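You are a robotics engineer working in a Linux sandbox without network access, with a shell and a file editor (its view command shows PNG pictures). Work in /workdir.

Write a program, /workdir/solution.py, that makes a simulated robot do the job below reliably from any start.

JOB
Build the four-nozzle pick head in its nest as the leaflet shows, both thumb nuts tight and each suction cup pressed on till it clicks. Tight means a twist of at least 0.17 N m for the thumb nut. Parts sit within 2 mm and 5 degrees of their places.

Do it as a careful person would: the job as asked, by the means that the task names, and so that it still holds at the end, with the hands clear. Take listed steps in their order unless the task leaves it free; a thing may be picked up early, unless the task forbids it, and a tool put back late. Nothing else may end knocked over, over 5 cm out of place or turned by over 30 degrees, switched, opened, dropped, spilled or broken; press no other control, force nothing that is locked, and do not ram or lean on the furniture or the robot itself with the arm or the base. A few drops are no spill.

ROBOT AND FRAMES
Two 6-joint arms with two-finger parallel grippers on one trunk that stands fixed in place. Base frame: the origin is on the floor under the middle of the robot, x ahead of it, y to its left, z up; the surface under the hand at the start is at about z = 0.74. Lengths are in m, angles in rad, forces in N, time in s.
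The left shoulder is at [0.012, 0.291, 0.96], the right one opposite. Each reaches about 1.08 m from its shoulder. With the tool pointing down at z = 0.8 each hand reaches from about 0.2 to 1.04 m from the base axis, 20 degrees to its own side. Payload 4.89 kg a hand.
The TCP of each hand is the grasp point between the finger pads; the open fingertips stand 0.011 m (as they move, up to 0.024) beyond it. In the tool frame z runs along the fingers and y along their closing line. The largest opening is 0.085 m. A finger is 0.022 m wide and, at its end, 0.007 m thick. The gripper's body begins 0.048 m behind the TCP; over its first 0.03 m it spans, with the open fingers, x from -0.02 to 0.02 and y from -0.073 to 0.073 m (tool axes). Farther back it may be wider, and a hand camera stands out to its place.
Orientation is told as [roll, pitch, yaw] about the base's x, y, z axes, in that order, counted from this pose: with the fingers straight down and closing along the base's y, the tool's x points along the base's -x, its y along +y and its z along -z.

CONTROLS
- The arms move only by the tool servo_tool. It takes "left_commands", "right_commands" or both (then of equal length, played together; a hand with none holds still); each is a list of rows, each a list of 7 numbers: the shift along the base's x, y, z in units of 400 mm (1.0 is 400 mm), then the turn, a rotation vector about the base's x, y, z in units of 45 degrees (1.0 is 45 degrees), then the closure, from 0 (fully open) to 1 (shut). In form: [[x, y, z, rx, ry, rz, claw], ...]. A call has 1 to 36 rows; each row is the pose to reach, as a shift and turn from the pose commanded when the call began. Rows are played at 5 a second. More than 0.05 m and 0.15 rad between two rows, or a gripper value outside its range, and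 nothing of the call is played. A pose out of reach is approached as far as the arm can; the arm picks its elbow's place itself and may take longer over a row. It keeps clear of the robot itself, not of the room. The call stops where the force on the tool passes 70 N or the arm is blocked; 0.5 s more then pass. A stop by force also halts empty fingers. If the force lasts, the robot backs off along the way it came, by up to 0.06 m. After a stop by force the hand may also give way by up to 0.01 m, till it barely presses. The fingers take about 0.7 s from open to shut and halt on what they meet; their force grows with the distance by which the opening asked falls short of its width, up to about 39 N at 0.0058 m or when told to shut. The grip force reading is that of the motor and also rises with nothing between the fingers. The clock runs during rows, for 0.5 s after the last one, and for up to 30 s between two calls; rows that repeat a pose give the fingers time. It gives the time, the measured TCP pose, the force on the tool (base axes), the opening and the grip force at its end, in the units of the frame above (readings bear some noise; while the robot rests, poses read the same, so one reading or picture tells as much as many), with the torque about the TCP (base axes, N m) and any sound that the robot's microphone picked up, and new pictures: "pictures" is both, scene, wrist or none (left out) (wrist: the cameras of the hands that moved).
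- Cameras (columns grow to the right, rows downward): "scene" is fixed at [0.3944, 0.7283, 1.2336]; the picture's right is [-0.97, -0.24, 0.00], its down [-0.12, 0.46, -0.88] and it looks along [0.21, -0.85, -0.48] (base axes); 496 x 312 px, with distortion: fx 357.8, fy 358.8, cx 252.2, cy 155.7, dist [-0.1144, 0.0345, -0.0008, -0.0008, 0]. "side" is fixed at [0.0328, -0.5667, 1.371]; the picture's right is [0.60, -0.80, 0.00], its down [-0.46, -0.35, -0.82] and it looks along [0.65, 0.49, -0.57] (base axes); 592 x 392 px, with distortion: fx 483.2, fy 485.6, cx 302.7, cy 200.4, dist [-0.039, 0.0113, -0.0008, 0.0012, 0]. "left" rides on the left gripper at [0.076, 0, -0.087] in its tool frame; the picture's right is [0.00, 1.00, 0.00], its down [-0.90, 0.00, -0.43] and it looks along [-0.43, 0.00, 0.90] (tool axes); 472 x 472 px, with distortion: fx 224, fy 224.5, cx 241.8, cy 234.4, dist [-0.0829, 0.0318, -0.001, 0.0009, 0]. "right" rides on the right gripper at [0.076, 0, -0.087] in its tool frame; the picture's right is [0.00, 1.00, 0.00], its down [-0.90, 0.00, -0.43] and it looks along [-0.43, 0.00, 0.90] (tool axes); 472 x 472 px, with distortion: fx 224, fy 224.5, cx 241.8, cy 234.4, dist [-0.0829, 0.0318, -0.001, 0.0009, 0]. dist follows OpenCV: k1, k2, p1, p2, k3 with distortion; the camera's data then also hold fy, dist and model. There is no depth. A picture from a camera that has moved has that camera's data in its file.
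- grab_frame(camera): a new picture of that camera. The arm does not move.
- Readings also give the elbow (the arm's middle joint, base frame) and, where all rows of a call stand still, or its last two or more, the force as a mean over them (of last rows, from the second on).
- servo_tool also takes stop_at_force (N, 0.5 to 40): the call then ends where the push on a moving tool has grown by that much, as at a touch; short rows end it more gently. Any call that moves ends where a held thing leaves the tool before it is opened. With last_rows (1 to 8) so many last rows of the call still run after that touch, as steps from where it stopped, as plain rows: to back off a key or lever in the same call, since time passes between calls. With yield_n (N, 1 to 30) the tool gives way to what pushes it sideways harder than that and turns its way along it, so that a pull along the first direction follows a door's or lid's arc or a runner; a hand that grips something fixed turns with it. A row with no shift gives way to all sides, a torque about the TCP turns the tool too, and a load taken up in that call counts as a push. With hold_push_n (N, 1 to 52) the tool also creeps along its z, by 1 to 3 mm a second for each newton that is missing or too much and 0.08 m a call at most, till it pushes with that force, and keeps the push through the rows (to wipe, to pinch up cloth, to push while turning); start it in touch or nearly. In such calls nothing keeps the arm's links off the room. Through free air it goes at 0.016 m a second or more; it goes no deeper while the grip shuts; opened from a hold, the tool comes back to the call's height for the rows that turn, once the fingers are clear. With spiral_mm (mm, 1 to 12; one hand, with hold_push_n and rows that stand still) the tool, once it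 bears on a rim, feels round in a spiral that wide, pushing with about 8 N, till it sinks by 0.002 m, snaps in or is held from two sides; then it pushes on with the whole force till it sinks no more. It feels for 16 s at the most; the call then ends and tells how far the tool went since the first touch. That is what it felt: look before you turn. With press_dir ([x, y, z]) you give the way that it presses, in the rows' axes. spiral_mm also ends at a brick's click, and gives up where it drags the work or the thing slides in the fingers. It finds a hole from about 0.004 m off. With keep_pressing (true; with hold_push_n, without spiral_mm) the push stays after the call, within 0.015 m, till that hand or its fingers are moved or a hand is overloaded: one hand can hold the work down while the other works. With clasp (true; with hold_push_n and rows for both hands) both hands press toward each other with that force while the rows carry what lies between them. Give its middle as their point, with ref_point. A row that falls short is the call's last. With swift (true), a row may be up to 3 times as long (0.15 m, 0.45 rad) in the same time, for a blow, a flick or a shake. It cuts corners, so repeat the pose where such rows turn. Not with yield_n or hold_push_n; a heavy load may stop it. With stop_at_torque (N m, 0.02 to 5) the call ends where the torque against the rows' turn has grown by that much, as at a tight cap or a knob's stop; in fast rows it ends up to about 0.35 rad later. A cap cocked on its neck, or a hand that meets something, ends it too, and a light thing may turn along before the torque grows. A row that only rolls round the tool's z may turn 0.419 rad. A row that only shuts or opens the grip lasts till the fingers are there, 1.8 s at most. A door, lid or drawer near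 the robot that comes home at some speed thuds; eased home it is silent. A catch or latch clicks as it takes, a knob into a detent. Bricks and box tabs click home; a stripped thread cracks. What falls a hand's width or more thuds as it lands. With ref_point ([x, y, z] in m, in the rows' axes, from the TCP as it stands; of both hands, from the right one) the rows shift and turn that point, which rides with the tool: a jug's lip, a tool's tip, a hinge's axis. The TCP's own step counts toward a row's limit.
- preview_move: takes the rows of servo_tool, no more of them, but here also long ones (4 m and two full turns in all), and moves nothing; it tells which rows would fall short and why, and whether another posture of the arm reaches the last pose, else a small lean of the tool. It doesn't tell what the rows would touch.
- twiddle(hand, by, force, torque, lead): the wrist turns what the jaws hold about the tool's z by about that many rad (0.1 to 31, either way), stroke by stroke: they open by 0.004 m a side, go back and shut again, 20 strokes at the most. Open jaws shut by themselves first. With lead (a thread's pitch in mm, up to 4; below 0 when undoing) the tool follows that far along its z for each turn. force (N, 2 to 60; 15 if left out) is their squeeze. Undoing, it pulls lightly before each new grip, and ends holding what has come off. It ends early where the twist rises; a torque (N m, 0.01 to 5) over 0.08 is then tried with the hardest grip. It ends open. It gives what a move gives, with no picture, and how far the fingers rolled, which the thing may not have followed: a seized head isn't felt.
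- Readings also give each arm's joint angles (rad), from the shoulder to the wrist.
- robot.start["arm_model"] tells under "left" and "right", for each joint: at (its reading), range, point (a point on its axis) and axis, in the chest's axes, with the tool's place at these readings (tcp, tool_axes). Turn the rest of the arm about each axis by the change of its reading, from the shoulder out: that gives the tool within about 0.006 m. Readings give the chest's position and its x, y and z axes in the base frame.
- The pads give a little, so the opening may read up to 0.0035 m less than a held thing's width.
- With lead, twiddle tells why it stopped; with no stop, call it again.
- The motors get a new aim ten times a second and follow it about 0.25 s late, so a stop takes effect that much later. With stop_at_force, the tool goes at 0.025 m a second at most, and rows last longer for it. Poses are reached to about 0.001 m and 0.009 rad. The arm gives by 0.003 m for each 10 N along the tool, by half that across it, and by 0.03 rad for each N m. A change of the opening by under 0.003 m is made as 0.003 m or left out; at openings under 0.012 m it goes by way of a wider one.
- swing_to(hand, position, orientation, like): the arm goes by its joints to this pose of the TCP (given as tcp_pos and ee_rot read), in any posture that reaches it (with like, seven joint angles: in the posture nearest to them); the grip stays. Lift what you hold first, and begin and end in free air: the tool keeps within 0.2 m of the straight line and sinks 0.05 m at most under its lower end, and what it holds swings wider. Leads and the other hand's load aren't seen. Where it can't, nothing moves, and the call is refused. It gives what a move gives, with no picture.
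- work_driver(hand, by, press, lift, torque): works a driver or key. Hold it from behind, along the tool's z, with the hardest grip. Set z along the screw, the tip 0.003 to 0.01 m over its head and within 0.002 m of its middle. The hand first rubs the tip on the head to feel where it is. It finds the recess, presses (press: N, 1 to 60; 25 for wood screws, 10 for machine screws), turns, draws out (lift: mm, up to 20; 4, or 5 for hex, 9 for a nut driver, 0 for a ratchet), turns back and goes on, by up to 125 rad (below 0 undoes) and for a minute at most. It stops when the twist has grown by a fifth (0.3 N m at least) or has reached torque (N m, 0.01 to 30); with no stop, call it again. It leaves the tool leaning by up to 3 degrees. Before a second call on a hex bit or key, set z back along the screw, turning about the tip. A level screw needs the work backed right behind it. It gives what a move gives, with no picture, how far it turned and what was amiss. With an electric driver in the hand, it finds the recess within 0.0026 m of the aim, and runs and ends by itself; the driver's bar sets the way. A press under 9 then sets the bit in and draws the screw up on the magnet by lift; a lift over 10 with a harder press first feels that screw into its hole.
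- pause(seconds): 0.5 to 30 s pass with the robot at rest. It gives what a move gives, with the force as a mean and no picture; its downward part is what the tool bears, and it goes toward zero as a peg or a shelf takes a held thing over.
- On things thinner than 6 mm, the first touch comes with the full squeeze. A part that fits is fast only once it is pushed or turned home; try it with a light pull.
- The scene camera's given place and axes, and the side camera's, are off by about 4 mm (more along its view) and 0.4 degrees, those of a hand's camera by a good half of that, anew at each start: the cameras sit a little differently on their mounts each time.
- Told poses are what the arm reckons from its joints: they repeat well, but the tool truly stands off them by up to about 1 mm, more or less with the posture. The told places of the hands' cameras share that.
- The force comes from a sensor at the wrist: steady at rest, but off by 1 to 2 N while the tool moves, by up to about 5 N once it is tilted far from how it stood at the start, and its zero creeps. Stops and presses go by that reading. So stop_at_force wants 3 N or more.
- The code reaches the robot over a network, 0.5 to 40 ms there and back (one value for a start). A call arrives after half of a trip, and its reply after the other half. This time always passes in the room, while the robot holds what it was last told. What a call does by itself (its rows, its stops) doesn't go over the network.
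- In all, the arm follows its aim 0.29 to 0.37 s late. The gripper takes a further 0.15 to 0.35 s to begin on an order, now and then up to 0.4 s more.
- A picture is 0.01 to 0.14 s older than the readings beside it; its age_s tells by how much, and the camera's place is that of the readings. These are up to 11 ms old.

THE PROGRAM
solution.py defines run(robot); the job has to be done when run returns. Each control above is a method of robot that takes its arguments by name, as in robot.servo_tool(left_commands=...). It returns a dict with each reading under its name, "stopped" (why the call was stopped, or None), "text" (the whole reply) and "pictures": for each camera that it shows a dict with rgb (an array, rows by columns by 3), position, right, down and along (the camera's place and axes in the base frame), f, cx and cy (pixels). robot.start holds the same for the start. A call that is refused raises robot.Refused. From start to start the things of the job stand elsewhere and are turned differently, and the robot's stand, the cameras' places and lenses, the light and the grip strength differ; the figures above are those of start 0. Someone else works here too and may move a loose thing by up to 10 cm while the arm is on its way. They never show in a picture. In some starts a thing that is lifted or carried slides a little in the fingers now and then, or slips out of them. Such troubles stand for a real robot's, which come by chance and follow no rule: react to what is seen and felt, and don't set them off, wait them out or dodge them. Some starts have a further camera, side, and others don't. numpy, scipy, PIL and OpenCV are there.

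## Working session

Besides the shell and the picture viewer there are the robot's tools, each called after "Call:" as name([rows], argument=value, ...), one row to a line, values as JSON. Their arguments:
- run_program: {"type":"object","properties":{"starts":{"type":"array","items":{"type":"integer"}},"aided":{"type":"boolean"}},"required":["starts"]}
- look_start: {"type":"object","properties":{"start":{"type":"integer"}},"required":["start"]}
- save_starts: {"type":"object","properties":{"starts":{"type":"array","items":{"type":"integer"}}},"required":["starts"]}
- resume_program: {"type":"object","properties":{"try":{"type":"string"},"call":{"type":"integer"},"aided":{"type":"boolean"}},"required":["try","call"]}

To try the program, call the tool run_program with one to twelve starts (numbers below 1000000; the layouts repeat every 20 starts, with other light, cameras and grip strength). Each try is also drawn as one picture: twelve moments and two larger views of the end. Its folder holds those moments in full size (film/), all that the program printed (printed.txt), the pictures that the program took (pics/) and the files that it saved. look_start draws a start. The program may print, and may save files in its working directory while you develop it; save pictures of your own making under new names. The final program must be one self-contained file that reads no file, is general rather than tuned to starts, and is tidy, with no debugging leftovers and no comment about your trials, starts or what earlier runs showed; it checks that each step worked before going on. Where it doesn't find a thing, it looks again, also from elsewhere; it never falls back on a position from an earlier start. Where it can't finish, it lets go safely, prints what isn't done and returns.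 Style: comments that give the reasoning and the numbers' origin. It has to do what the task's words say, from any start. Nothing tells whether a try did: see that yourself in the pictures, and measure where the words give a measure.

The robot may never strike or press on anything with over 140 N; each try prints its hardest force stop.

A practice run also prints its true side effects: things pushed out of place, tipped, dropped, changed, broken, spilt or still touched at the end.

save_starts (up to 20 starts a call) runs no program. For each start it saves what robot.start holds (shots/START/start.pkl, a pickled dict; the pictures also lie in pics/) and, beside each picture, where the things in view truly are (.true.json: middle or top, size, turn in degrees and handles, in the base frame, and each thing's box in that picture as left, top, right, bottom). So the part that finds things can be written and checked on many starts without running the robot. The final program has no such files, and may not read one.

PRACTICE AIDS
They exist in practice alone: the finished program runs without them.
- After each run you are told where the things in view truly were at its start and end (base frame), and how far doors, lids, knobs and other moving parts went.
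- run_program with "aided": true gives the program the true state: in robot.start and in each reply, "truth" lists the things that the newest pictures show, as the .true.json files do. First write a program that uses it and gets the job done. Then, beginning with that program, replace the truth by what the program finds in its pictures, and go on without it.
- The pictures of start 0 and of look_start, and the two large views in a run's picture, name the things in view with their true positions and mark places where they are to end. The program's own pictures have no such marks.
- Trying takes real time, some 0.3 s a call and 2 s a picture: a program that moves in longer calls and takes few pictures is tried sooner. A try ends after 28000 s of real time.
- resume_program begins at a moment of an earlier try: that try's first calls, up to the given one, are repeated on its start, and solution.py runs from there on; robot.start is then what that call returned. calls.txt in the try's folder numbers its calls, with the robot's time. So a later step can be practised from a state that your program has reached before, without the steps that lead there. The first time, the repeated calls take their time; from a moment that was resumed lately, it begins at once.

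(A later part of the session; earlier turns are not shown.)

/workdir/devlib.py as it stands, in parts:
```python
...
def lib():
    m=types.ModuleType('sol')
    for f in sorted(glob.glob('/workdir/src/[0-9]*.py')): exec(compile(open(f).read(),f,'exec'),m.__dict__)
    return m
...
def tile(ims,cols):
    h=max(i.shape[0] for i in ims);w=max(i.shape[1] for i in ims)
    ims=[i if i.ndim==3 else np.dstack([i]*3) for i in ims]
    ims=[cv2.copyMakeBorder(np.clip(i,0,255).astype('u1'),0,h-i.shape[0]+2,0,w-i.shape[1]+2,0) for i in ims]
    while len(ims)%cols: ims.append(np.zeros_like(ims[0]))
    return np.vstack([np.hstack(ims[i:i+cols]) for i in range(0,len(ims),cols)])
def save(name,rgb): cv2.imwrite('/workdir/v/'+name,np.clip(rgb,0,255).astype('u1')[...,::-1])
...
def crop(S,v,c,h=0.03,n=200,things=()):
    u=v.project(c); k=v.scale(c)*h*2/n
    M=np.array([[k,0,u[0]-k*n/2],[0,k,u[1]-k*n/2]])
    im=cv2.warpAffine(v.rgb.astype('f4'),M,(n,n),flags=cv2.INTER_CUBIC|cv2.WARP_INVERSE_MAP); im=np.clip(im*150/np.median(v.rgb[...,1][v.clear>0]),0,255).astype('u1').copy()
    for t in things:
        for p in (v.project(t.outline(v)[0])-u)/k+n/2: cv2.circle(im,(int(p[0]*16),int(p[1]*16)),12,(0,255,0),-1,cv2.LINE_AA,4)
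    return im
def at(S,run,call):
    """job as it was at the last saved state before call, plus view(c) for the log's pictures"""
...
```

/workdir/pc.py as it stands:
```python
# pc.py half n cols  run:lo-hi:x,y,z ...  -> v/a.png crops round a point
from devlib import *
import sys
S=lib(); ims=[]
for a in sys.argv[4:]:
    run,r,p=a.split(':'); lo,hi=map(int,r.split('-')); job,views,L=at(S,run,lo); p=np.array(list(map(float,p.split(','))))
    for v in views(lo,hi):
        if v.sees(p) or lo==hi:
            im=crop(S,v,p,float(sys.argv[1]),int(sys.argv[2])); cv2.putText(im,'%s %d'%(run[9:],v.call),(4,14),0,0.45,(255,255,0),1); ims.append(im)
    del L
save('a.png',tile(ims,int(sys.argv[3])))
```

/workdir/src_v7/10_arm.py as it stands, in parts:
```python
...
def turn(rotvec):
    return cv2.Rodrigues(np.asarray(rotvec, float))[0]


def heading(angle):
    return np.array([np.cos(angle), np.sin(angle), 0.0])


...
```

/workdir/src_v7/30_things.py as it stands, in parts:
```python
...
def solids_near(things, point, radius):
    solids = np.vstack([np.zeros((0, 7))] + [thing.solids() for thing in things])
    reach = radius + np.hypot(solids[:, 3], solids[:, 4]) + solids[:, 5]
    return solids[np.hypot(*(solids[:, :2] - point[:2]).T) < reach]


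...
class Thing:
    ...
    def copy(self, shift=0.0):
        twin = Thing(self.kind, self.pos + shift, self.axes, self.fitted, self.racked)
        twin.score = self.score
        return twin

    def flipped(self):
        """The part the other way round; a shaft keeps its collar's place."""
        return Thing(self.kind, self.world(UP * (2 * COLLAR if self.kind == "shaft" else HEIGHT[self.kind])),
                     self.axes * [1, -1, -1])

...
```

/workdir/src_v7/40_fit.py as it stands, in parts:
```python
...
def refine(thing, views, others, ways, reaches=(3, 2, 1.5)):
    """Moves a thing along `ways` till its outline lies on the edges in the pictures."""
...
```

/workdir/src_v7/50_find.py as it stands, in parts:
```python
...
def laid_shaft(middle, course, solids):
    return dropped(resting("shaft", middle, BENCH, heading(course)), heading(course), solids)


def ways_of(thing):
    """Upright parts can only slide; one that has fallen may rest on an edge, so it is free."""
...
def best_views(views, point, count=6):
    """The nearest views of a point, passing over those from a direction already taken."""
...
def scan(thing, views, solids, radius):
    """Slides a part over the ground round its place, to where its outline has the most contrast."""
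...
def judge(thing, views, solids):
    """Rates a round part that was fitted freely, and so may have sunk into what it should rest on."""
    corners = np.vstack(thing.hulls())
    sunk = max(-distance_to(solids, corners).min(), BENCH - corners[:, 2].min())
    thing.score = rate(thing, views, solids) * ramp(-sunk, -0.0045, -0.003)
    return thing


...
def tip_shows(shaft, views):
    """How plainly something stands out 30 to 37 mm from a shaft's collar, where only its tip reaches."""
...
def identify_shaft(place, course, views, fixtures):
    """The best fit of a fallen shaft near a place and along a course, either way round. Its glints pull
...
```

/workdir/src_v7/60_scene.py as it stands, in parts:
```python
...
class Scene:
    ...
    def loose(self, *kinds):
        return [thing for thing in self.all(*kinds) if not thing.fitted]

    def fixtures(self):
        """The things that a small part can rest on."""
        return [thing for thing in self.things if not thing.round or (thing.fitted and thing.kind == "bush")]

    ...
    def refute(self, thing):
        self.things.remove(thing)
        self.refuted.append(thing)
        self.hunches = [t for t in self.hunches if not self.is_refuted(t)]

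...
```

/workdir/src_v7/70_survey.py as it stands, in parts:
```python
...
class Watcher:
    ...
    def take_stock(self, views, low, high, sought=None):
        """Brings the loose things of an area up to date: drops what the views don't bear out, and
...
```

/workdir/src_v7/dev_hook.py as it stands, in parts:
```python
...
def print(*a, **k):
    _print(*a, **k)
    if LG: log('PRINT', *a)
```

```bash
cd /workdir && sed -n 150,218p runs/027_start2055/dev.txt | cut -c1-220
```

```text
#380 140s grip black cup [0.22 0.002 0.277] 16.1
#382 140s tap [-0.397 0.035 7] [-0.4 -0.2 -0.2] stopped in row 1 (right hand): touch
#383 140s press [0.403 0.235 -0.2] [-5 -3.4 20.2] True None
#386 140s ==== STEP 15 black cup 386
#389 140s hover black cup right [0.258 0.356 0] 0.971
#391 140s grip black cup [0.122 -0.157 -0.123] 15.6
#393 140s tap [-0.427 0.194 6.8] [-0.6 0.1 -0.5] stopped in row 1 (right hand): touch
#394 140s press [0.173 0.694 -0.1] [-6.3 -2.4 21.5] True None
#397 140s ==== STEP 16 blue cup 397
#397 140s SLIDE blue cup -4.24 3.2
#400 141s hover blue cup right [0.136 0.035 0] 0.863
#402 141s grip blue cup [-0.274 0.693 -0.085] 14.9
#404 141s tap [0.189 -0.261 11.89] [-0.8 -0.6 0.5] stopped in row 1 (right hand): touch
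#405 141s press [0.689 -0.161 3.395] [-3.8 -2.3 19] True None
#408 141s ==== STEP 17 blue cup 408
#412 142s inspect blue cup [0.643 0.015 0.748] [0.997 -0.031 0.068] 0.872
#412 143s ASIDE blue cup [0.643 0.015 0.748] [0.997 -0.031 0.068] -> [0.505 0.015 0.74] [-0 0 1]
#415 143s hover blue cup right [0.019 -0.011 0] 0.423
#417 143s grip blue cup [-0.052 -0.456 -0.463] 14.9
#420 143s tap [0.387 -0.434 1.245] [-0.4 0.2 1.1] stopped in row 1 (right hand): touch
#423 144s placed blue cup [0.506 0.013 0.74] 0.893
#423 144s SLIDE blue cup 5.3 3.14
#426 144s hover blue cup right [0.24 0.05 0] 0.889
#428 144s grip blue cup [0.129 0.143 0.407] 14.4
#430 144s tap [0.058 0.432 12.64] [-0.6 -0.4 1] stopped in row 1 (right hand): touch
#431 144s press [0.458 0.232 12.24] [-2.6 -0.8 18.6] False None
#433 144s tap [0.158 0.032 12.64] [0 0 1.5] stopped in row 4 (right hand): touch
#434 144s press [0.558 0.332 12.24] [-2.2 -1.5 20.4] False None
#436 144s tap [0.558 0.232 12.54] [-0.5 0.1 1.6] stopped in row 4 (right hand): touch
#437 144s press [0.658 -0.068 12.24] [-1.9 -1.3 18.9] False None
#439 144s tap [-0.942 -0.168 12.54] [0 0 1] stopped in row 4 (right hand): touch
#440 144s press [-0.642 0.232 12.04] [-0.2 -1.7 20.4] False None
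#442 144s tap [-0.342 0.832 12.64] [-0.5 0 1.5] stopped in row 4 (right hand): touch
#443 144s press [0.158 1.032 12.24] [-1.1 -2.4 20] False None
#445 144s tap [-1.442 -0.868 12.34] [-0.6 -0.1 1.8] stopped in row 4 (right hand): touch
#446 144s press [-0.942 -1.068 11.84] [-2.1 -1.4 21.1] False None
#448 144s tap [-1.242 0.232 11.34] [0.8 -0.7 1.6] stopped in row 4 (right hand): touch
#449 144s press [0.158 0.432 10.44] [-1.4 -4.6 20.8] False None
#451 144s tap [-0.642 -0.468 10.94] [-0.2 -0.1 1.5] stopped in row 4 (right hand): touch
#452 144s press [0.458 -0.568 10.44] [-1.3 -1 20.8] False None
#453 144s PRINT the blue cup did not click; trying again
#455 145s tap [-1.24 0.154 3.244] [-0.4 0.5 0.4] stopped in row 1 (right hand): touch
#458 145s placed blue cup [0.504 0.016 0.74] 0.871
#461 145s hover blue cup right [0.073 -0.202 0] 0.863
#463 145s grip blue cup [-0.142 -0.043 0.262] 14.4
#465 145s tap [0.458 0.079 8.1] [-1.1 0 1] stopped in row 1 (right hand): touch
#466 145s press [0.558 0.379 7.6] [-2.8 -1.1 21.2] False None
#468 145s tap [0.158 -0.121 7.9] [-0.7 -0.3 1.8] stopped in row 4 (right hand): touch
#469 145s press [0.458 -0.121 7.6] [-2.4 -0.8 20.8] False None
#471 145s tap [0.458 -0.021 7.9] [-0.6 -0.4 1.8] stopped in row 4 (right hand): touch
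#472 145s press [0.558 -0.021 7.6] [-2.1 -1.1 21.2] False None
#474 145s tap [-1.242 -0.621 8] [1 1.1 2.1] stopped in row 4 (right hand): touch
#475 145s press [-0.342 0.579 7.5] [-0.1 -1.4 20.8] False None
#477 145s tap [-0.142 0.079 7.8] [-0.6 0.1 1.5] stopped in row 4 (right hand): touch
#478 145s press [0.258 0.579 7.6] [-2.4 -0.8 20.9] False None
#480 145s tap [-0.942 -0.621 7.9] [0.2 1.6 2.1] stopped in row 4 (right hand): touch
#481 145s press [-0.242 -0.721 7.4] [-0.7 0.9 20.3] False None
#483 145s tap [-0.942 0.179 7.7] [-0.4 0.2 1.1] stopped in row 4 (right hand): touch
#484 145s press [-0.542 0.579 7.5] [-0.3 -0.9 19.9] False None
#486 145s tap [-0.642 -0.621 7.7] [0 0.4 1.5] stopped in row 4 (right hand): touch
#487 145s press [0.258 -0.821 7.5] [-0.9 0.1 20.2] False None
#488 145s PRINT the blue cup did not click; trying again
#490 145s tap [-0.44 -0.199 -0.1] [-0.1 0.1 0.5] stopped in row 1 (right hand): touch
#493 145s placed blue cup [0.489 0.015 0.74] 0.874
#496 146s hover blue cup right [0.019 -0.026 0] 0.881
#498 146s grip blue cup [0.028 -0.198 0.462] 14.4
#500 146s tap [0.458 0.335 7.8] [-0.6 1 0.7] stopped in row 1 (right hand): touch
#501 146s press [0.458 0.535 7.3] [-2.1 0 18.9] False None
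#503 146s tap [-0.242 -0.065 7.6] [0.1 0.7 1.3] stopped in row 4 (right hand): touch
```

```bash
cd /workdir && python3 pc.py 0.022 300 4 027_start2055:409-412:0.653,0.015,0.748 027_start2055:415-415:0.653,0.015,0.748 027_start2055:423-426:0.506,0.013,0.75 027_start2055:458-461:0.504,0.016,0.75 027_start2055:738-738:0.49,0.015,0.75; grep -i "cup" runs/027_start2055/*.txt | grep -v dev.txt | grep -v calls | grep -v "did not" | head -20; ls runs/027_start2055
```

```text
runs/027_start2055/printed.txt:Not fitted: blue cup
calls.txt
dev.txt
film
film.png
log.pkl
pics
printed.txt
solution.py
state_125.pkl
state_165.pkl
state_177.pkl
state_189.pkl
state_286.pkl
state_296.pkl
state_310.pkl
state_320.pkl
state_335.pkl
state_375.pkl
state_386.pkl
state_397.pkl
state_408.pkl
state_49.pkl
state_64.pkl
state_74.pkl
state_89.pkl
state_99.pkl
```

View /workdir/v/a.png

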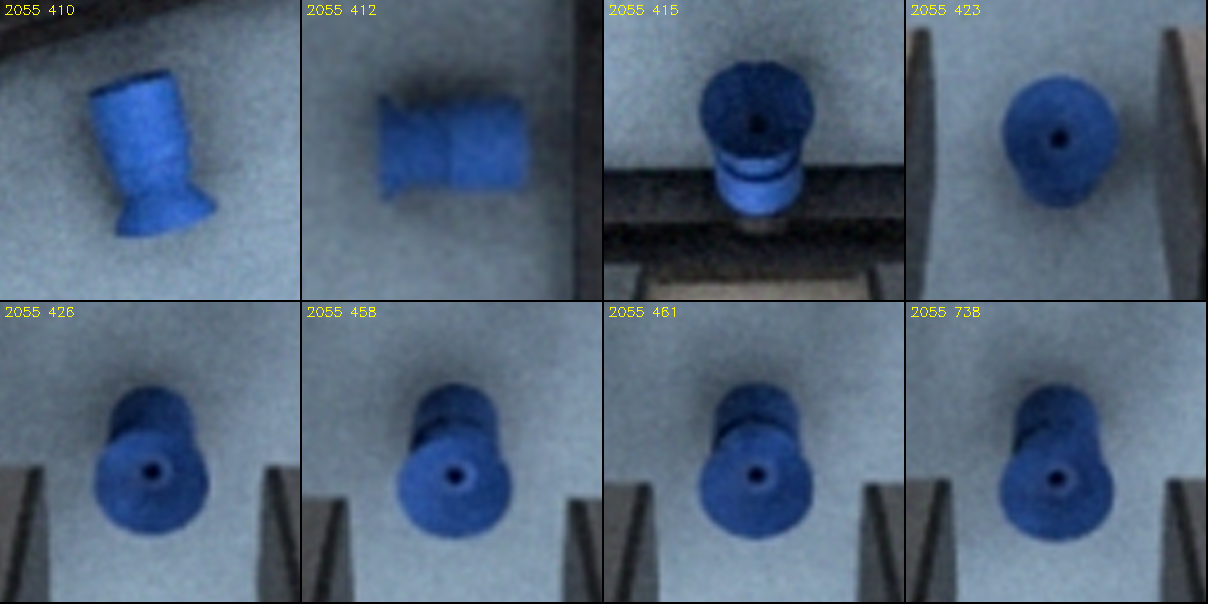

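```bash
cd /workdir && ls runs/027_start2055/film; sed -n 1,150p runs/027_start2055/dev.txt | cut -c1-200 | grep -v "^#[0-9]* [0-9]*s follow" | head -150
```

```text
00_0s.png
01_48s.png
02_101s.png
03_148s.png
04_205s.png
05_290s.png
06_467s.png
07_681s.png
08_1029s.png
09_1202s.png
10_1405s.png
11_1602s.png
#49 30s ==== STEP 0 block 49
#49 30s stock nes 0.58 rac 0.98 sha 0.94 blo 0.94 bar 0.95 sha 0.71 sha 0.70 sha 0.68 sha 0.68 bla 0.97 bla 0.96 nut 0.96 sle 0.91 nut 0.90 sle 0.90 blu 0.89 bus 0.86 bus 0.85 bus 0.85 bus 0.83 blu 0.
#49 30s SLIDE block 5.98 4.99
#52 30s hover block left [-0.125 0.21 0] 0.976
#54 30s grip block [-0.201 0.464 0.407] 34
#57 30s tap [-0.022 -0.1 12.15] [0.5 -0.1 -3.7] stopped in row 1 (left hand): touch
#58 30s tap [0.178 0.1 11.25] [0.3 0.1 -3.4] stopped in row 4 (left hand): touch
#59 30s tap [0.478 0.2 10.95] [-0.8 -0.1 -3.9] stopped in row 4 (left hand): touch
#60 30s tap [-0.622 0.3 8.95] [0.5 0.3 -4] stopped in row 4 (left hand): touch
#61 30s tap [0.178 0.8 6.65] [0.3 -0.3 -3.9] stopped in row 4 (left hand): touch
#64 30s seated block [0.96 0.69 0.46 0.37]
#64 30s ==== STEP 1 bush 64
#67 31s hover bush left [0.052 -0.194 0] 0.855
#69 31s grip bush [0.074 0.289 0.125] 16.1
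#71 31s tap [0.253 -0.287 0.2] [0.9 -0.1 1.2] stopped in row 1 (left hand): touch
#74 31s seated bush [0.85 0.51 0.31 0.32 0.27 0.27 0.33 0.28]
#74 31s ==== STEP 2 bush 74
#74 31s SLIDE bush -4.2 2.98
#77 31s hover bush left [-0.01 -0.19 0] 0.899
#79 31s grip bush [-0.236 -0.197 0.195] 15.6
#81 31s tap [-0.096 -0.731 15.25] [0.7 -0.7 -0.2] stopped in row 1 (left hand): touch
#82 31s tap [0.204 0.569 16.25] [0.1 -0.6 0.7] stopped in row 4 (left hand): touch
#83 31s tap [0.804 -0.631 15.55] [0 -0.4 -0.4] stopped in row 4 (left hand): touch
#84 31s tap [-1.196 0.169 16.25] [0.2 -0.2 0.7] stopped in row 4 (left hand): touch
#85 31s tap [0.304 1.369 16.35] [0.3 -0.8 1.4] stopped in row 4 (left hand): touch
#86 31s tap [0.304 -0.931 3.346] [1 -0.6 -1.3] stopped in row 4 (left hand): touch
#89 31s seated bush [0.85 0.58 0.31 0.3 0.28 0.25 0.34 0.29]
#89 31s ==== STEP 3 bush 89
#92 32s hover bush left [-0.092 -0.263 0] 0.905
#94 32s grip bush [0.159 0.341 -0.575] 16.1
#96 32s tap [0.094 -0.574 -0.2] [0.3 -0.1 1] stopped in row 1 (left hand): touch
#99 32s seated bush [0.86 0.7 0.37 0.32 0.27 0.28 0.38 0.33]
#99 32s ==== STEP 4 bush 99
#104 33s inspect bush [0.592 -0.1 0.758] [-0.111 0.993 0.038] 0.859
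#104 33s ASIDE bush [0.589 -0.074 0.759] [0.111 -0.993 -0.038] -> [0.49 -0.135 0.74] [0 0 1]
#107 33s hover bush right [-0.062 -0.035 0] 0.693
#109 33s grip bush [0.144 -0.452 -0.004] 15.6
#112 34s tap [0.05 -0.362 0.484] [-0.5 -1.3 -0.1] stopped in row 1 (right hand): touch
#115 34s placed bush [0.49 -0.136 0.74] 0.83
#118 34s hover bush right [-0.501 -0.231 0] 0.763
#120 34s grip bush [0.057 -0.158 0.162] 16.1
#122 34s tap [-0.169 0.531 -0.1] [-0.2 -0.2 1] stopped in row 1 (right hand): touch
#125 34s seated bush [0.72 0.59 0.45 0.36 0.32 0.29 0.4 0.4]
#125 34s ==== STEP 5 shaft 125
#125 34s SLIDE shaft -3.3 5.5
#130 35s hover shaft left [0 0 0] 0.56
#132 35s grip shaft [-0.51 0.488 -0.468] 7.9
#134 35s tap [0.37 -0.568 27.44] [0.7 -0.5 1.3] stopped in row 1 (left hand): touch
#135 35s tap [0.07 0.132 27.24] [0.6 -0.3 1.3] stopped in row 4 (left hand): touch
#135 35s PRINT the shaft did not go home; trying again
#137 35s tap [0.04 0.39 5.444] [0.8 -0.6 1.2] stopped in row 1 (left hand): touch
#140 35s placed shaft [0.499 0.141 0.74] 0.413
#140 35s SLIDE shaft -3.46 1.85
#143 35s hover shaft left [0 0 0] 0.593
#145 35s grip shaft [-0.006 -1.052 0.09] 7.9
#147 35s tap [0.169 -0.999 21.78] [0.6 0.1 -0.3] stopped in row 1 (left hand): touch
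#148 35s tap [0.469 0.701 23.48] [0.7 -0.2 1.2] stopped in row 4 (left hand): touch
#148 35s PRINT the shaft did not go home; trying again
#150 36s tap [0.439 -0.44 1.878] [0.9 0 1.1] stopped in row 1 (left hand): touch
#153 36s placed shaft [0.43 0.197 0.74] 0.731
#156 36s hover shaft left [0.348 -0.125 0] 0.654
#158 36s grip shaft [-0.305 -0.103 0.305] 7.9
#160 36s tap [0.07 -0.552 0.1] [-0.1 0.1 1.3] stopped in row 1 (left hand): touch
#165 36s seated shaft [0.64 0.53 0.44 0.41 0.3 0.32 0.24 0.18 0.14 0.13]
#165 36s ==== STEP 6 shaft 165
#168 37s hover shaft left [0 0 0] 0.667
#170 37s grip shaft [-0.202 0.222 -0.195] 7.9
#172 37s tap [0.221 -0.139 0] [0.2 -0.1 1.1] stopped in row 1 (left hand): touch
#177 37s seated shaft [0.66 0.64 0.48 0.43 0.32 0.32 0.27 0.2 0.23 0.18]
#177 37s ==== STEP 7 shaft 177
#180 38s hover shaft left [0 0 0] 0.55
#182 38s grip shaft [-0.198 0.038 0.505] 7.9
#184 38s tap [0.007 0.114 -0.1] [0.4 -0.2 1.6] stopped in row 1 (left hand): touch
#189 38s seated shaft [0.69 0.6 0.49 0.43 0.36 0.36 0.28 0.25 0.24 0.24]
#189 38s ==== STEP 8 shaft 189
#193 39s inspect shaft [0.499 0.14 0.74] [0 0 1] 0.234
#199 39s seated shaft [0.27 0.2 0.23 0.18 0.18 0.18 0.19 0.18 0.18 0.18]
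#230 87s inspect shaft [0.511 0.075 0.747] [-0.256 0.967 0] 0.359
#236 88s inspect shaft [0.648 -0.565 0.749] [-0.978 -0.174 -0.115] 0.211
#240 90s inspect shaft [0.605 -0.003 0.792] [0.019 0.999 0.044] 0.463
#245 92s inspect shaft [0.612 0.01 0.798] [0.109 0.964 -0.243] 0.372
#245 98s ASIDE shaft [0.612 0.01 0.798] [0.109 0.964 -0.243] -> [0.506 0.122 0.759] [-0.485 0.84 -0.243]
#249 98s hover shaft right [-0.747 -1.496 0] 0.135
#249 98s PRINT the shaft is not where it was; trying again
#262 131s inspect shaft [0.511 0.075 0.747] [-0.269 0.963 -0] 0.428
#262 132s ASIDE shaft [0.511 0.075 0.747] [-0.269 0.963 -0] -> [0.49 0.15 0.74] [-0 -0 1]
#266 132s hover shaft left [0.633 -1.631 0] 0.293
#268 132s grip shaft [-0.571 0.539 0.347] 7.6
#271 132s tap [-0.547 -0.008 1.854] [1.3 -0.3 1.6] stopped in row 1 (left hand): touch
#274 132s placed shaft [0.488 0.151 0.74] 0.679
#277 133s hover shaft left [0.861 -2.98 0] 0.511
#279 133s grip shaft [-0.289 0.334 -0.295] 7.9
#281 133s tap [0.598 -0.665 -0.1] [0.4 -0.4 0.7] stopped in row 1 (left hand): touch
#286 133s seated shaft [0.57 0.46 0.43 0.46 0.42 0.44 0.47 0.46 0.42 0.41]
#286 133s ==== STEP 9 sleeve 286
#289 134s hover sleeve left [0.203 0.431 0] 0.924
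#291 134s grip sleeve [0.074 -0.348 0.194] 13.9
#293 134s tap [0.204 0.329 -0.2] [0.2 0 0.9] stopped in row 2 (left hand): touch
#296 134s seated sleeve [0.83 0.55 0.42 0.39 0.37 0.39 0.44 0.39 0.29 0.27]
#296 134s ==== STEP 10 sleeve 296
#296 134s SLIDE sleeve 4.08 5.67
#300 134s hover sleeve right [0.389 0.262 0] 0.939
#302 134s grip sleeve [-0.185 0.437 -0.087] 13.9
#304 135s tap [-0.163 0.774 53.15] [0.2 -0.6 -0.4] stopped in row 1 (right hand): touch
#305 135s tap [0.337 -0.326 45.05] [-0.2 -0.5 -0.4] stopped in row 4 (right hand): touch
#306 135s tap [0.437 -0.426 44.45] [-0.4 -0.2 -0.7] stopped in row 4 (right hand): touch
#307 135s tap [0.037 -0.226 5.751] [-0.3 -0.7 0.9] stopped in row 5 (right hand): touch
#310 135s seated sleeve [0.53 0.52 0.45 0.36 0.31 0.31 0.32 0.32 0.35 0.24]
#310 135s ==== STEP 11 bar 310
#313 135s hover bar right [0.387 0.148 0] 0.946
#315 135s grip bar [-0.012 0.386 -0.319] 26
#317 135s tap [0.181 0.115 0.9] [0.1 -0.7 0.5] stopped in row 1 (right hand): touch
#320 135s seated bar [0.65 0.52 0.46 0.45 0.4 0.37 0.21 0.19 0.17 0.23]
#320 135s ==== STEP 12 nut 320
#323 135s hover nut right [0.157 0.248 0] 0.924
#325 135s grip nut [-0.326 -0.078 0.29] 24.8
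#327 136s tap [0.424 -0.185 6.3] [-0.4 -0.6 1.4] stopped in row 1 (right hand): touch
#328 136s twiddle [605.6 115.6 849.6] 0.0376 fingers rolled: 6.999 / strokes: 4
#331 136s twiddle [605.7 116.3 847.2] 0.0376 fingers rolled: 18.675 / strokes: 7
#334 136s twiddle [605.6 115.3 848.1] 0.0376 fingers rolled: 11.606 / strokes: 6 / stopped: the twist at the wrist rose to the torque asked for
#335 136s ==== STEP 13 nut 335
#339 137s inspect nut [0.568 0.021 0.746] [-0.751 -0.034 0.659] 0.935
#339 137s ASIDE nut [0.568 0.021 0.746] [-0.751 -0.034 0.659] -> [0.49 0.015 0.74] [-0 -0 1]
#339 137s SLIDE nut 5.48 4.71
#342 137s hover nut right [0.026 0.008 0] 0.272
#342 137s PRINT the nut is not where it was; trying again
#350 138s ASIDE nut [0.568 0.021 0.746] [-0.752 -0.027 0.659] -> [0.49 0.015 0.74] [-0 -0 1]
#350 138s SLIDE nut -5.86 5.25
#353 138s hover nut right [-0.015 0.115 0] 0.298
#355 138s grip nut [-0.194 -0.109 0.279] 24.4
#357 139s tap [0.452 -0.254 3.3] [-0.1 -0.5 0.9] stopped in row 1 (right hand): touch
#360 139s placed nut [0.486 0.015 0.74] 0.844
#363 139s hover nut right [-0.099 -0.07 0] 0.832
#365 139s grip nut [-0.216 -0.257 -0.21] 24.8
#367 139s tap [-0.363 0.393 6.6] [-0.5 -0.6 0.9] stopped in row 1 (right hand): touch
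#368 139s twiddle [605.2 -35.87 849.9] 0.0376 fingers rolled: 6.999 / strokes: 4
#371 139s twiddle [604.5 -35.67 845.9] 0.0376 fingers rolled: 18.85 / strokes: 7
#374 139s twiddle [605 -35.67 849.2] 0.0376 fingers rolled: 11.589 / strokes: 6 / stopped: the twist at the wrist rose to the torque asked for
#375 139s ==== STEP 14 black cup 375
#378 140s hover black cup right [0.133 0.028 0] 0.976
#380 140s grip black cup [0.22 0.002 0.277] 16.1
```

View /workdir/runs/027_start2055/film.png

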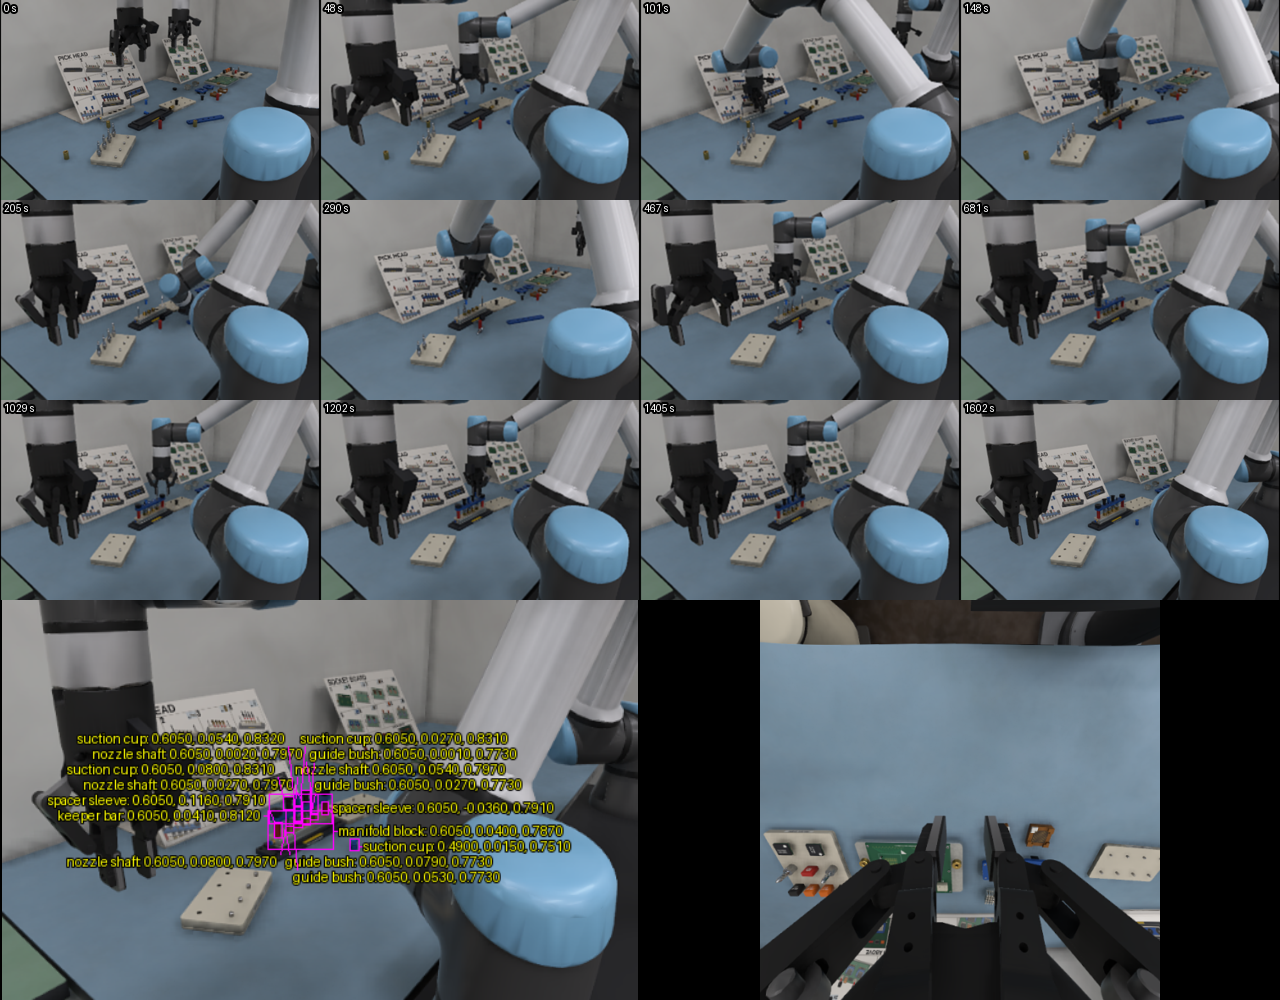

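```bash
cd /workdir && python3 pc.py 0.045 380 3 027_start2055:259-262:0.503,0.105,0.747 027_start2055:266-266:0.503,0.105,0.747 027_start2055:274-277:0.488,0.151,0.77 027_start2055:284-286:0.605,0.012,0.80
```

```text
(no output)
```

View /workdir/v/a.png

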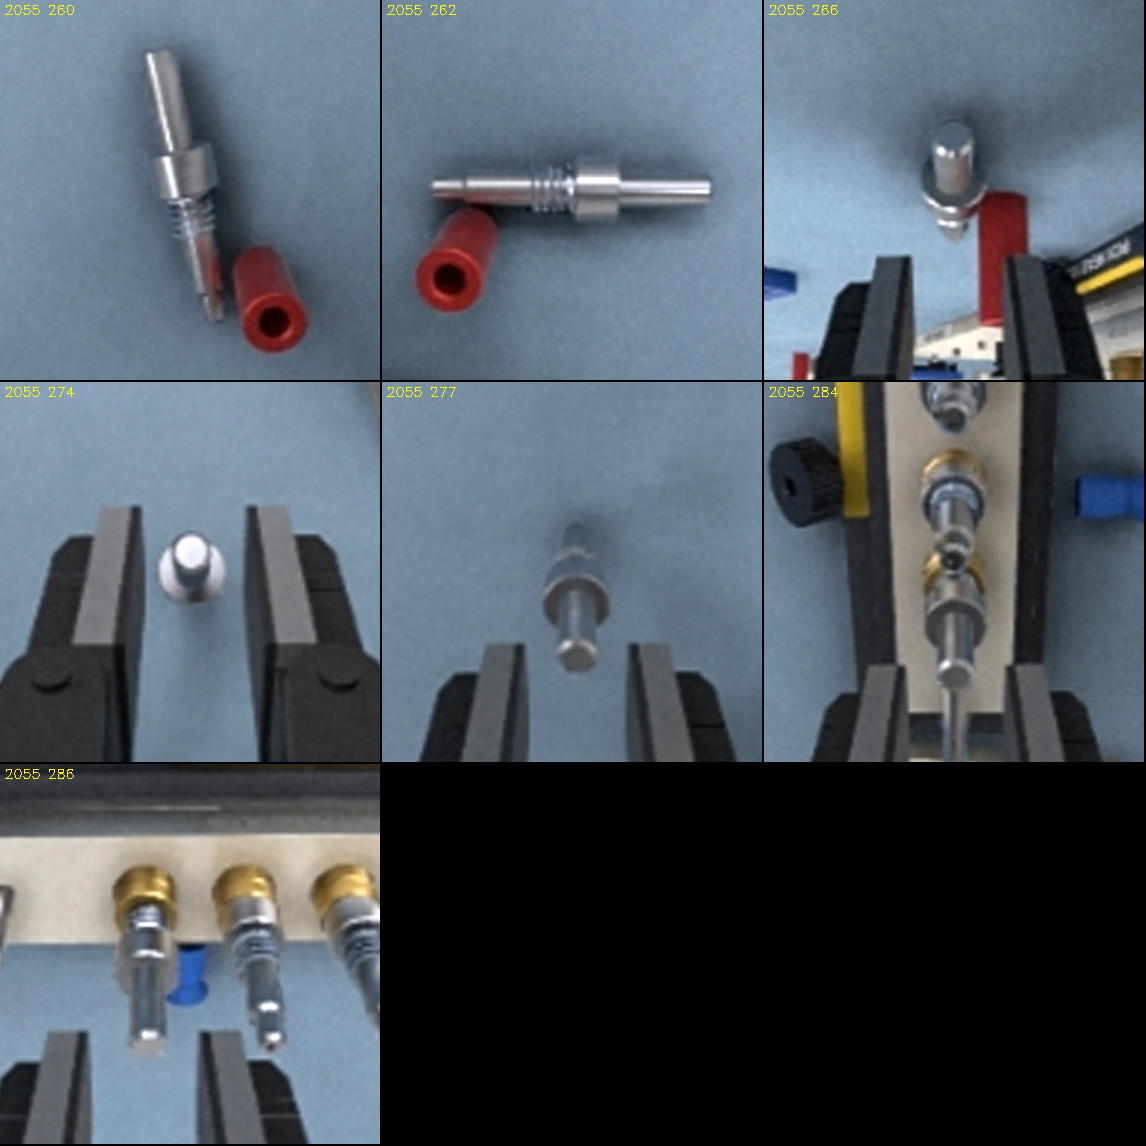

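```bash
cd /workdir && cat > t48.py <<'E'
from devlib import *
S=lib()
job,views,L=at(S,'027_start2055',189); sc=job.scene
vs=views(259,262); print([v.call for v in vs])
fx=sc.fixtures()
place=np.array([0.511,0.075,0.747])+np.array([-0.256,0.967,0])*0.033; course=np.arctan2(0.967,-0.256)
f=S.identify_shaft(place,course,vs,fx); print(f.pos,f.axis,f.score)
solids=S.solids_near(fx,place,0.1); ims=[]
for half in (0,np.pi):
    guesses=[S.scan(S.laid_shaft(place+S.turn(S.UP*course)@[x,y,0],course+half,solids),vs,solids,0.003) for x in np.arange(-0.018,0.019,0.006) for y in (-0.006,0,0.006)]
    for shaft in sorted(guesses,key=lambda t:-t.score)[:3]:
        s0=shaft.score
        for reaches in ((3,3),(2,1.5)):
            shaft=S.refine(S.laid_shaft(shaft.middle,shaft.course,solids),vs,solids,S.FLAT,reaches)
        for t in (shaft,S.refine(shaft.copy(),vs,solids,S.ways_of(shaft),(3,2,1.5))):
            print(round(half),round(s0,3),t.middle,t.axis,round(S.judge(t,vs,solids).score,3),round(S.tip_shows(t,vs),2),round(S.tip_shows(t.flipped(),vs),2))
        if len(ims)<2+2*(half>0): ims+=[crop(S,v,place,0.045,450,[shaft]) for v in vs]
save('a.png',tile(ims,2))
E
python3 t48.py
```

```text
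[260, 262]
[0.4944 0.1363 0.7474] [ 0.2671 -0.9637  0.    ] 0.5994653059848636
0 0.579 [0.5003 0.1162 0.7474] [-0.2539  0.9672  0.    ] 0.473 0.06 0.09
0 0.579 [0.5003 0.1154 0.7469] [-0.2535  0.953  -0.1658] 0.536 0.1 0.06
0 0.578 [0.5003 0.1162 0.7474] [-0.2531  0.9674  0.    ] 0.472 0.05 0.1
0 0.578 [0.5003 0.1153 0.7467] [-0.2571  0.9521 -0.1657] 0.533 0.1 0.06
0 0.481 [0.5014 0.1117 0.7474] [-0.2565  0.9666 -0.    ] 0.447 0.27 0.16
0 0.481 [0.5012 0.1126 0.7496] [-0.2506  0.968   0.0166] 0.436 0.16 0.16
3 0.721 [0.5032 0.1045 0.7474] [ 0.2671 -0.9637  0.    ] 0.599 0.07 0.09
3 0.721 [0.5032 0.1046 0.7481] [ 0.2658 -0.964  -0.0115] 0.61 0.07 0.07
3 0.697 [0.5032 0.1045 0.7474] [ 0.2657 -0.9641 -0.    ] 0.595 0.08 0.08
3 0.697 [0.5031 0.1046 0.7478] [ 0.262  -0.965  -0.0148] 0.614 0.09 0.07
3 0.438 [0.5018 0.1097 0.7474] [ 0.2653 -0.9642  0.    ] 0.415 0.0 0.04
3 0.438 [0.5018 0.11   0.7495] [ 0.2617 -0.9651  0.0107] 0.426 0.0 0.04
```

View /workdir/v/a.png

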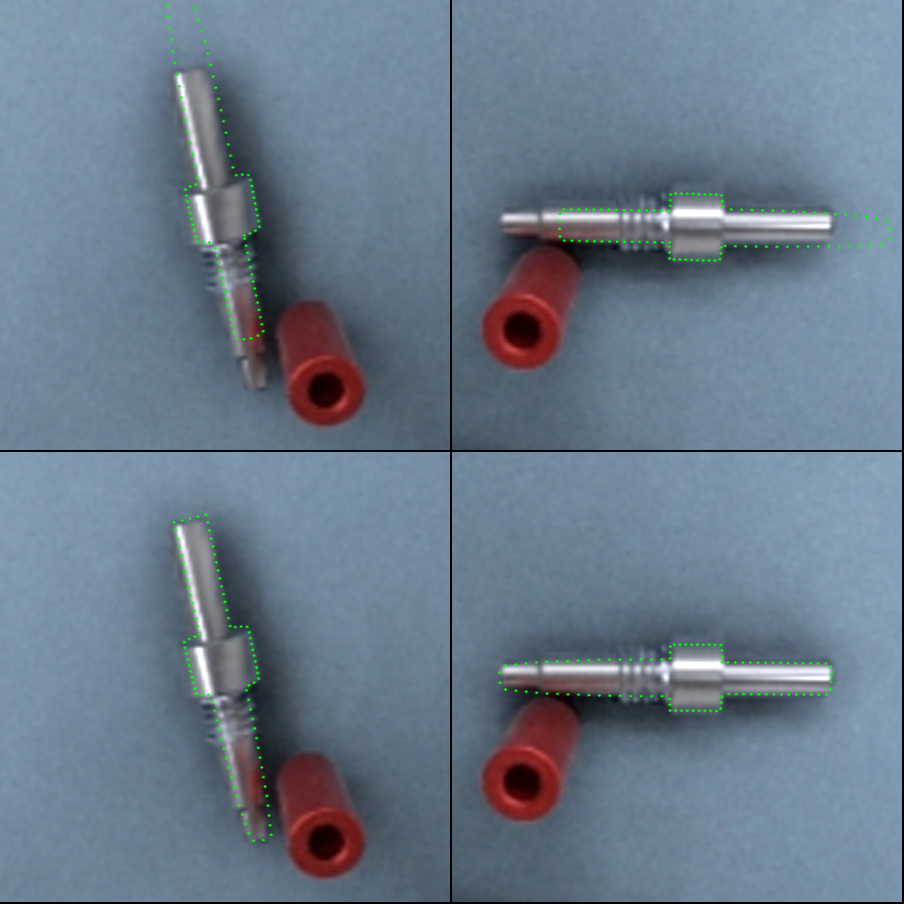

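```bash
cd /workdir && cat > t49.py <<'E'
from devlib import *
S=lib()
job,views,L=at(S,'027_start2055',189); sc=job.scene
print([(c,L[c][0]) for c in range(189,263) if L[c][0]=='grab_frame'])
vs=views(259,262); fx=sc.fixtures()
for t in sc.loose('shaft'): print(t.pos,t.axis); sc.refute(t)
job.take_stock(views(200,226),job.area[0]-0.03,job.area[1]+0.03,'shaft')
for t in sc.loose('shaft')+sc.hunches:
    print(t.kind,t.pos,t.middle,t.axis,t.score)
    if np.linalg.norm(t.middle-[.5,.1,.75])<.05:
        for v in (views(227,230),vs):
            f=S.identify_shaft(t.middle,t.course,v,fx); print('  ->',f.pos,f.axis,f.score)
m=np.array([0.5032,0.1045,0.7474]); c=np.arctan2(-0.9637,0.2671)
for dc in (0,0.1,-0.1,0.2):
  for d in (-0.02,-0.01,0,0.01,0.02):
    for e in (0,0.003):
        f=S.identify_shaft(m+S.heading(c)*d+S.heading(c+1.57)*e,c+dc,vs,fx); print(dc,d,e,(f.middle-m).round(4),round(f.axis@S.heading(c),2),round(f.score,2))
E
python3 t49.py
```

```text
[(189, 'grab_frame'), (191, 'grab_frame'), (193, 'grab_frame'), (197, 'grab_frame'), (199, 'grab_frame'), (203, 'grab_frame'), (204, 'grab_frame'), (206, 'grab_frame'), (207, 'grab_frame'), (209, 'grab_frame'), (210, 'grab_frame'), (212, 'grab_frame'), (213, 'grab_frame'), (215, 'grab_frame'), (216, 'grab_frame'), (218, 'grab_frame'), (219, 'grab_frame'), (221, 'grab_frame'), (222, 'grab_frame'), (224, 'grab_frame'), (225, 'grab_frame'), (228, 'grab_frame'), (230, 'grab_frame'), (233, 'grab_frame'), (236, 'grab_frame'), (238, 'grab_frame'), (240, 'grab_frame'), (243, 'grab_frame'), (245, 'grab_frame'), (249, 'grab_frame'), (251, 'grab_frame'), (253, 'grab_frame'), (255, 'grab_frame'), (257, 'grab_frame'), (260, 'grab_frame'), (262, 'grab_frame')]
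[0.499  0.1406 0.74  ] [0. 0. 1.]
shaft [0.4943 0.1361 0.7474] [0.5032 0.1044 0.7474] [ 0.2695 -0.963   0.    ] 0.6745479427503369
  -> [0.5107 0.0748 0.7474] [-0.2557  0.9668  0.    ] 0.3591952846801106
  -> [0.5114 0.0748 0.7474] [-0.2679  0.9635  0.    ] 0.4287637769898783
shaft [ 0.6336 -0.5646  0.7474] [ 0.6011 -0.5703  0.7474] [-0.9853 -0.1708  0.    ] 0.5331165263507083
shaft [0.6027 0.0782 0.7949] [0.6023 0.0452 0.7933] [-0.013  -0.9987 -0.0498] 0.3258556284780899
shaft [0.6179 0.0554 0.7784] [0.6146 0.0252 0.7912] [-0.1021 -0.9157  0.3888] 0.2734105453735639
0 -0.02 0 [ 0.  0. -0.] 1.0 0.6
0 -0.02 0.003 [ 0.      0.0001 -0.    ] 1.0 0.6
0 -0.01 0 [ 0.  0. -0.] 1.0 0.6
0 -0.01 0.003 [ 0.      0.0001 -0.    ] 1.0 0.6
0 0 0 [-0.0007  0.0023 -0.    ] -1.0 0.43
0 0 0.003 [ 0.0001  0.0001 -0.    ] 1.0 0.6
0 0.01 0 [ 0.0002 -0.0002 -0.    ] -1.0 0.42
0 0.01 0.003 [-0.0007  0.0024 -0.    ] -1.0 0.44
0 0.02 0 [-0.0002  0.0007 -0.    ] -1.0 0.45
0 0.02 0.003 [ 0.      0.0004 -0.    ] -1.0 0.45
0.1 -0.02 0 [ 0.      0.0001 -0.    ] 1.0 0.61
0.1 -0.02 0.003 [ 0.0001  0.     -0.    ] 1.0 0.61
0.1 -0.01 0 [-0.0001 -0.     -0.0005] 1.0 0.58
0.1 -0.01 0.003 [ 0.      0.0001 -0.    ] 1.0 0.6
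0.1 0 0 [-0.0003 -0.0001 -0.    ] 1.0 0.56
0.1 0 0.003 [ 0.0001  0.0001 -0.    ] 1.0 0.6
0.1 0.01 0 [ 0.      0.0001 -0.    ] 1.0 0.61
0.1 0.01 0.003 [ 0.      0.0001 -0.    ] 1.0 0.6
0.1 0.02 0 [ 0.      0.0001 -0.    ] 1.0 0.6
0.1 0.02 0.003 [-0.0002 -0.0001 -0.0007] 1.0 0.58
-0.1 -0.02 0 [ 0.      0.0001 -0.    ] 1.0 0.59
-0.1 -0.02 0.003 [-0.0005 -0.0004 -0.0017] 1.0 0.57
-0.1 -0.01 0 [-0.0004 -0.0003 -0.0019] 1.0 0.57
-0.1 -0.01 0.003 [-0.0003 -0.0001 -0.    ] 1.0 0.58
-0.1 0 0 [-0.0003 -0.0001 -0.    ] 1.0 0.56
-0.1 0 0.003 [-0.0004 -0.0003 -0.    ] 1.0 0.57
-0.1 0.01 0 [-0.0003 -0.0001 -0.    ] 1.0 0.57
-0.1 0.01 0.003 [-0.0002 -0.0001 -0.    ] 1.0 0.58
-0.1 0.02 0 [-0. -0. -0.] 1.0 0.59
-0.1 0.02 0.003 [-0. -0. -0.] 1.0 0.59
0.2 -0.02 0 [-0.0053  0.0075 -0.    ] 0.99 0.23
0.2 -0.02 0.003 [ 0.0032  0.0008 -0.    ] -0.98 0.29
0.2 -0.01 0 [ 0.0033  0.0009 -0.0011] -0.99 0.28
0.2 -0.01 0.003 [ 0.0031  0.0008 -0.    ] -0.98 0.3
0.2 0 0 [ 0.0032  0.0007 -0.    ] -0.98 0.29
0.2 0 0.003 [ 0.0075 -0.0187 -0.    ] -0.97 0.26
0.2 0.01 0 [ 0.0076 -0.0188 -0.    ] -0.98 0.24
0.2 0.01 0.003 [ 0.0033  0.0008 -0.    ] -0.99 0.3
0.2 0.02 0 [ 0.0076 -0.0188 -0.    ] -0.98 0.25
0.2 0.02 0.003 [ 0.0061 -0.0098 -0.    ] -0.99 0.23
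```

```bash
cd /workdir && cat > t50.py <<'E'
from devlib import *
S=lib()
job,views,L=at(S,'027_start2055',189); sc=job.scene
vs=views(259,262); fx=sc.fixtures()
m=np.array([0.5032,0.1045,0.7474]); c=np.arctan2(-0.9637,0.2671)
place,course=m,c
print([v.call for v in S.best_views(vs,place)])
vs=S.best_views(vs,place)
solids=S.solids_near(fx,place,0.1); ims=[]
for half in (0,np.pi):
    guesses=[S.scan(S.laid_shaft(place+S.turn(S.UP*course)@[x,y,0],course+half,solids),vs,solids,0.003) for x in np.arange(-0.018,0.019,0.006) for y in (-0.006,0,0.006)]
    for shaft in sorted(guesses,key=lambda t:-t.score)[:3]:
        s0=shaft.score; m0=shaft.middle-m
        for reaches in ((3,3),(2,1.5)):
            shaft=S.refine(S.laid_shaft(shaft.middle,shaft.course,solids),vs,solids,S.FLAT,reaches)
        for t in (shaft,S.refine(shaft.copy(),vs,solids,S.ways_of(shaft),(3,2,1.5))):
            print(round(half),round(s0,3),m0,t.middle-m,t.axis,round(S.judge(t,vs,solids).score,3),round(S.tip_shows(t,vs),2),round(S.tip_shows(t.flipped(),vs),2))
        if len(ims)<2+2*(half>0): ims+=[crop(S,v,place,0.045,450,[shaft]) for v in vs]
save('a.png',tile(ims,2))
E
python3 t50.py
```

```text
[262, 260]
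0 0.754 [ 0.  0. -0.] [ 0.0001  0.0001 -0.    ] [ 0.2683 -0.9633 -0.    ] 0.599 0.07 0.09
0 0.754 [ 0.  0. -0.] [0.     0.0001 0.0005] [ 0.266  -0.964   0.0012] 0.606 0.07 0.08
0 0.566 [ 0.0001 -0.0028 -0.    ] [-0.  0. -0.] [ 0.2654 -0.9641 -0.    ] 0.595 0.08 0.08
0 0.566 [ 0.0001 -0.0028 -0.    ] [-0.0001  0.0001  0.0004] [ 0.2615 -0.9651 -0.0101] 0.607 0.09 0.07
0 0.501 [-0.0016  0.0028 -0.    ] [-0.0008  0.0027 -0.    ] [ 0.2628 -0.9648  0.    ] 0.463 0.0 0.05
0 0.501 [-0.0016  0.0028 -0.    ] [-0.0002  0.0008  0.0007] [ 0.2654 -0.9632  0.0418] 0.55 0.03 0.08
3 0.611 [-0.0032  0.0116 -0.    ] [-0.0029  0.0117 -0.    ] [-0.2517  0.9678  0.    ] 0.488 0.05 0.1
3 0.611 [-0.0032  0.0116 -0.    ] [-0.0029  0.0108 -0.0007] [-0.2563  0.9502 -0.1773] 0.541 0.1 0.05
3 0.523 [-0.0031  0.0088 -0.    ] [-0.0025  0.01   -0.    ] [-0.2568  0.9665  0.    ] 0.465 0.09 0.16
3 0.523 [-0.0031  0.0088 -0.    ] [-0.0029  0.0108 -0.0007] [-0.2575  0.9517 -0.1672] 0.547 0.1 0.06
3 0.479 [-0.0015  0.003  -0.    ] [-0.0007  0.0023 -0.    ] [-0.2681  0.9634  0.    ] 0.433 0.76 0.02
3 0.479 [-0.0015  0.003  -0.    ] [-0.0007  0.002   0.0017] [-0.2645  0.9622 -0.0645] 0.458 0.79 0.01
```

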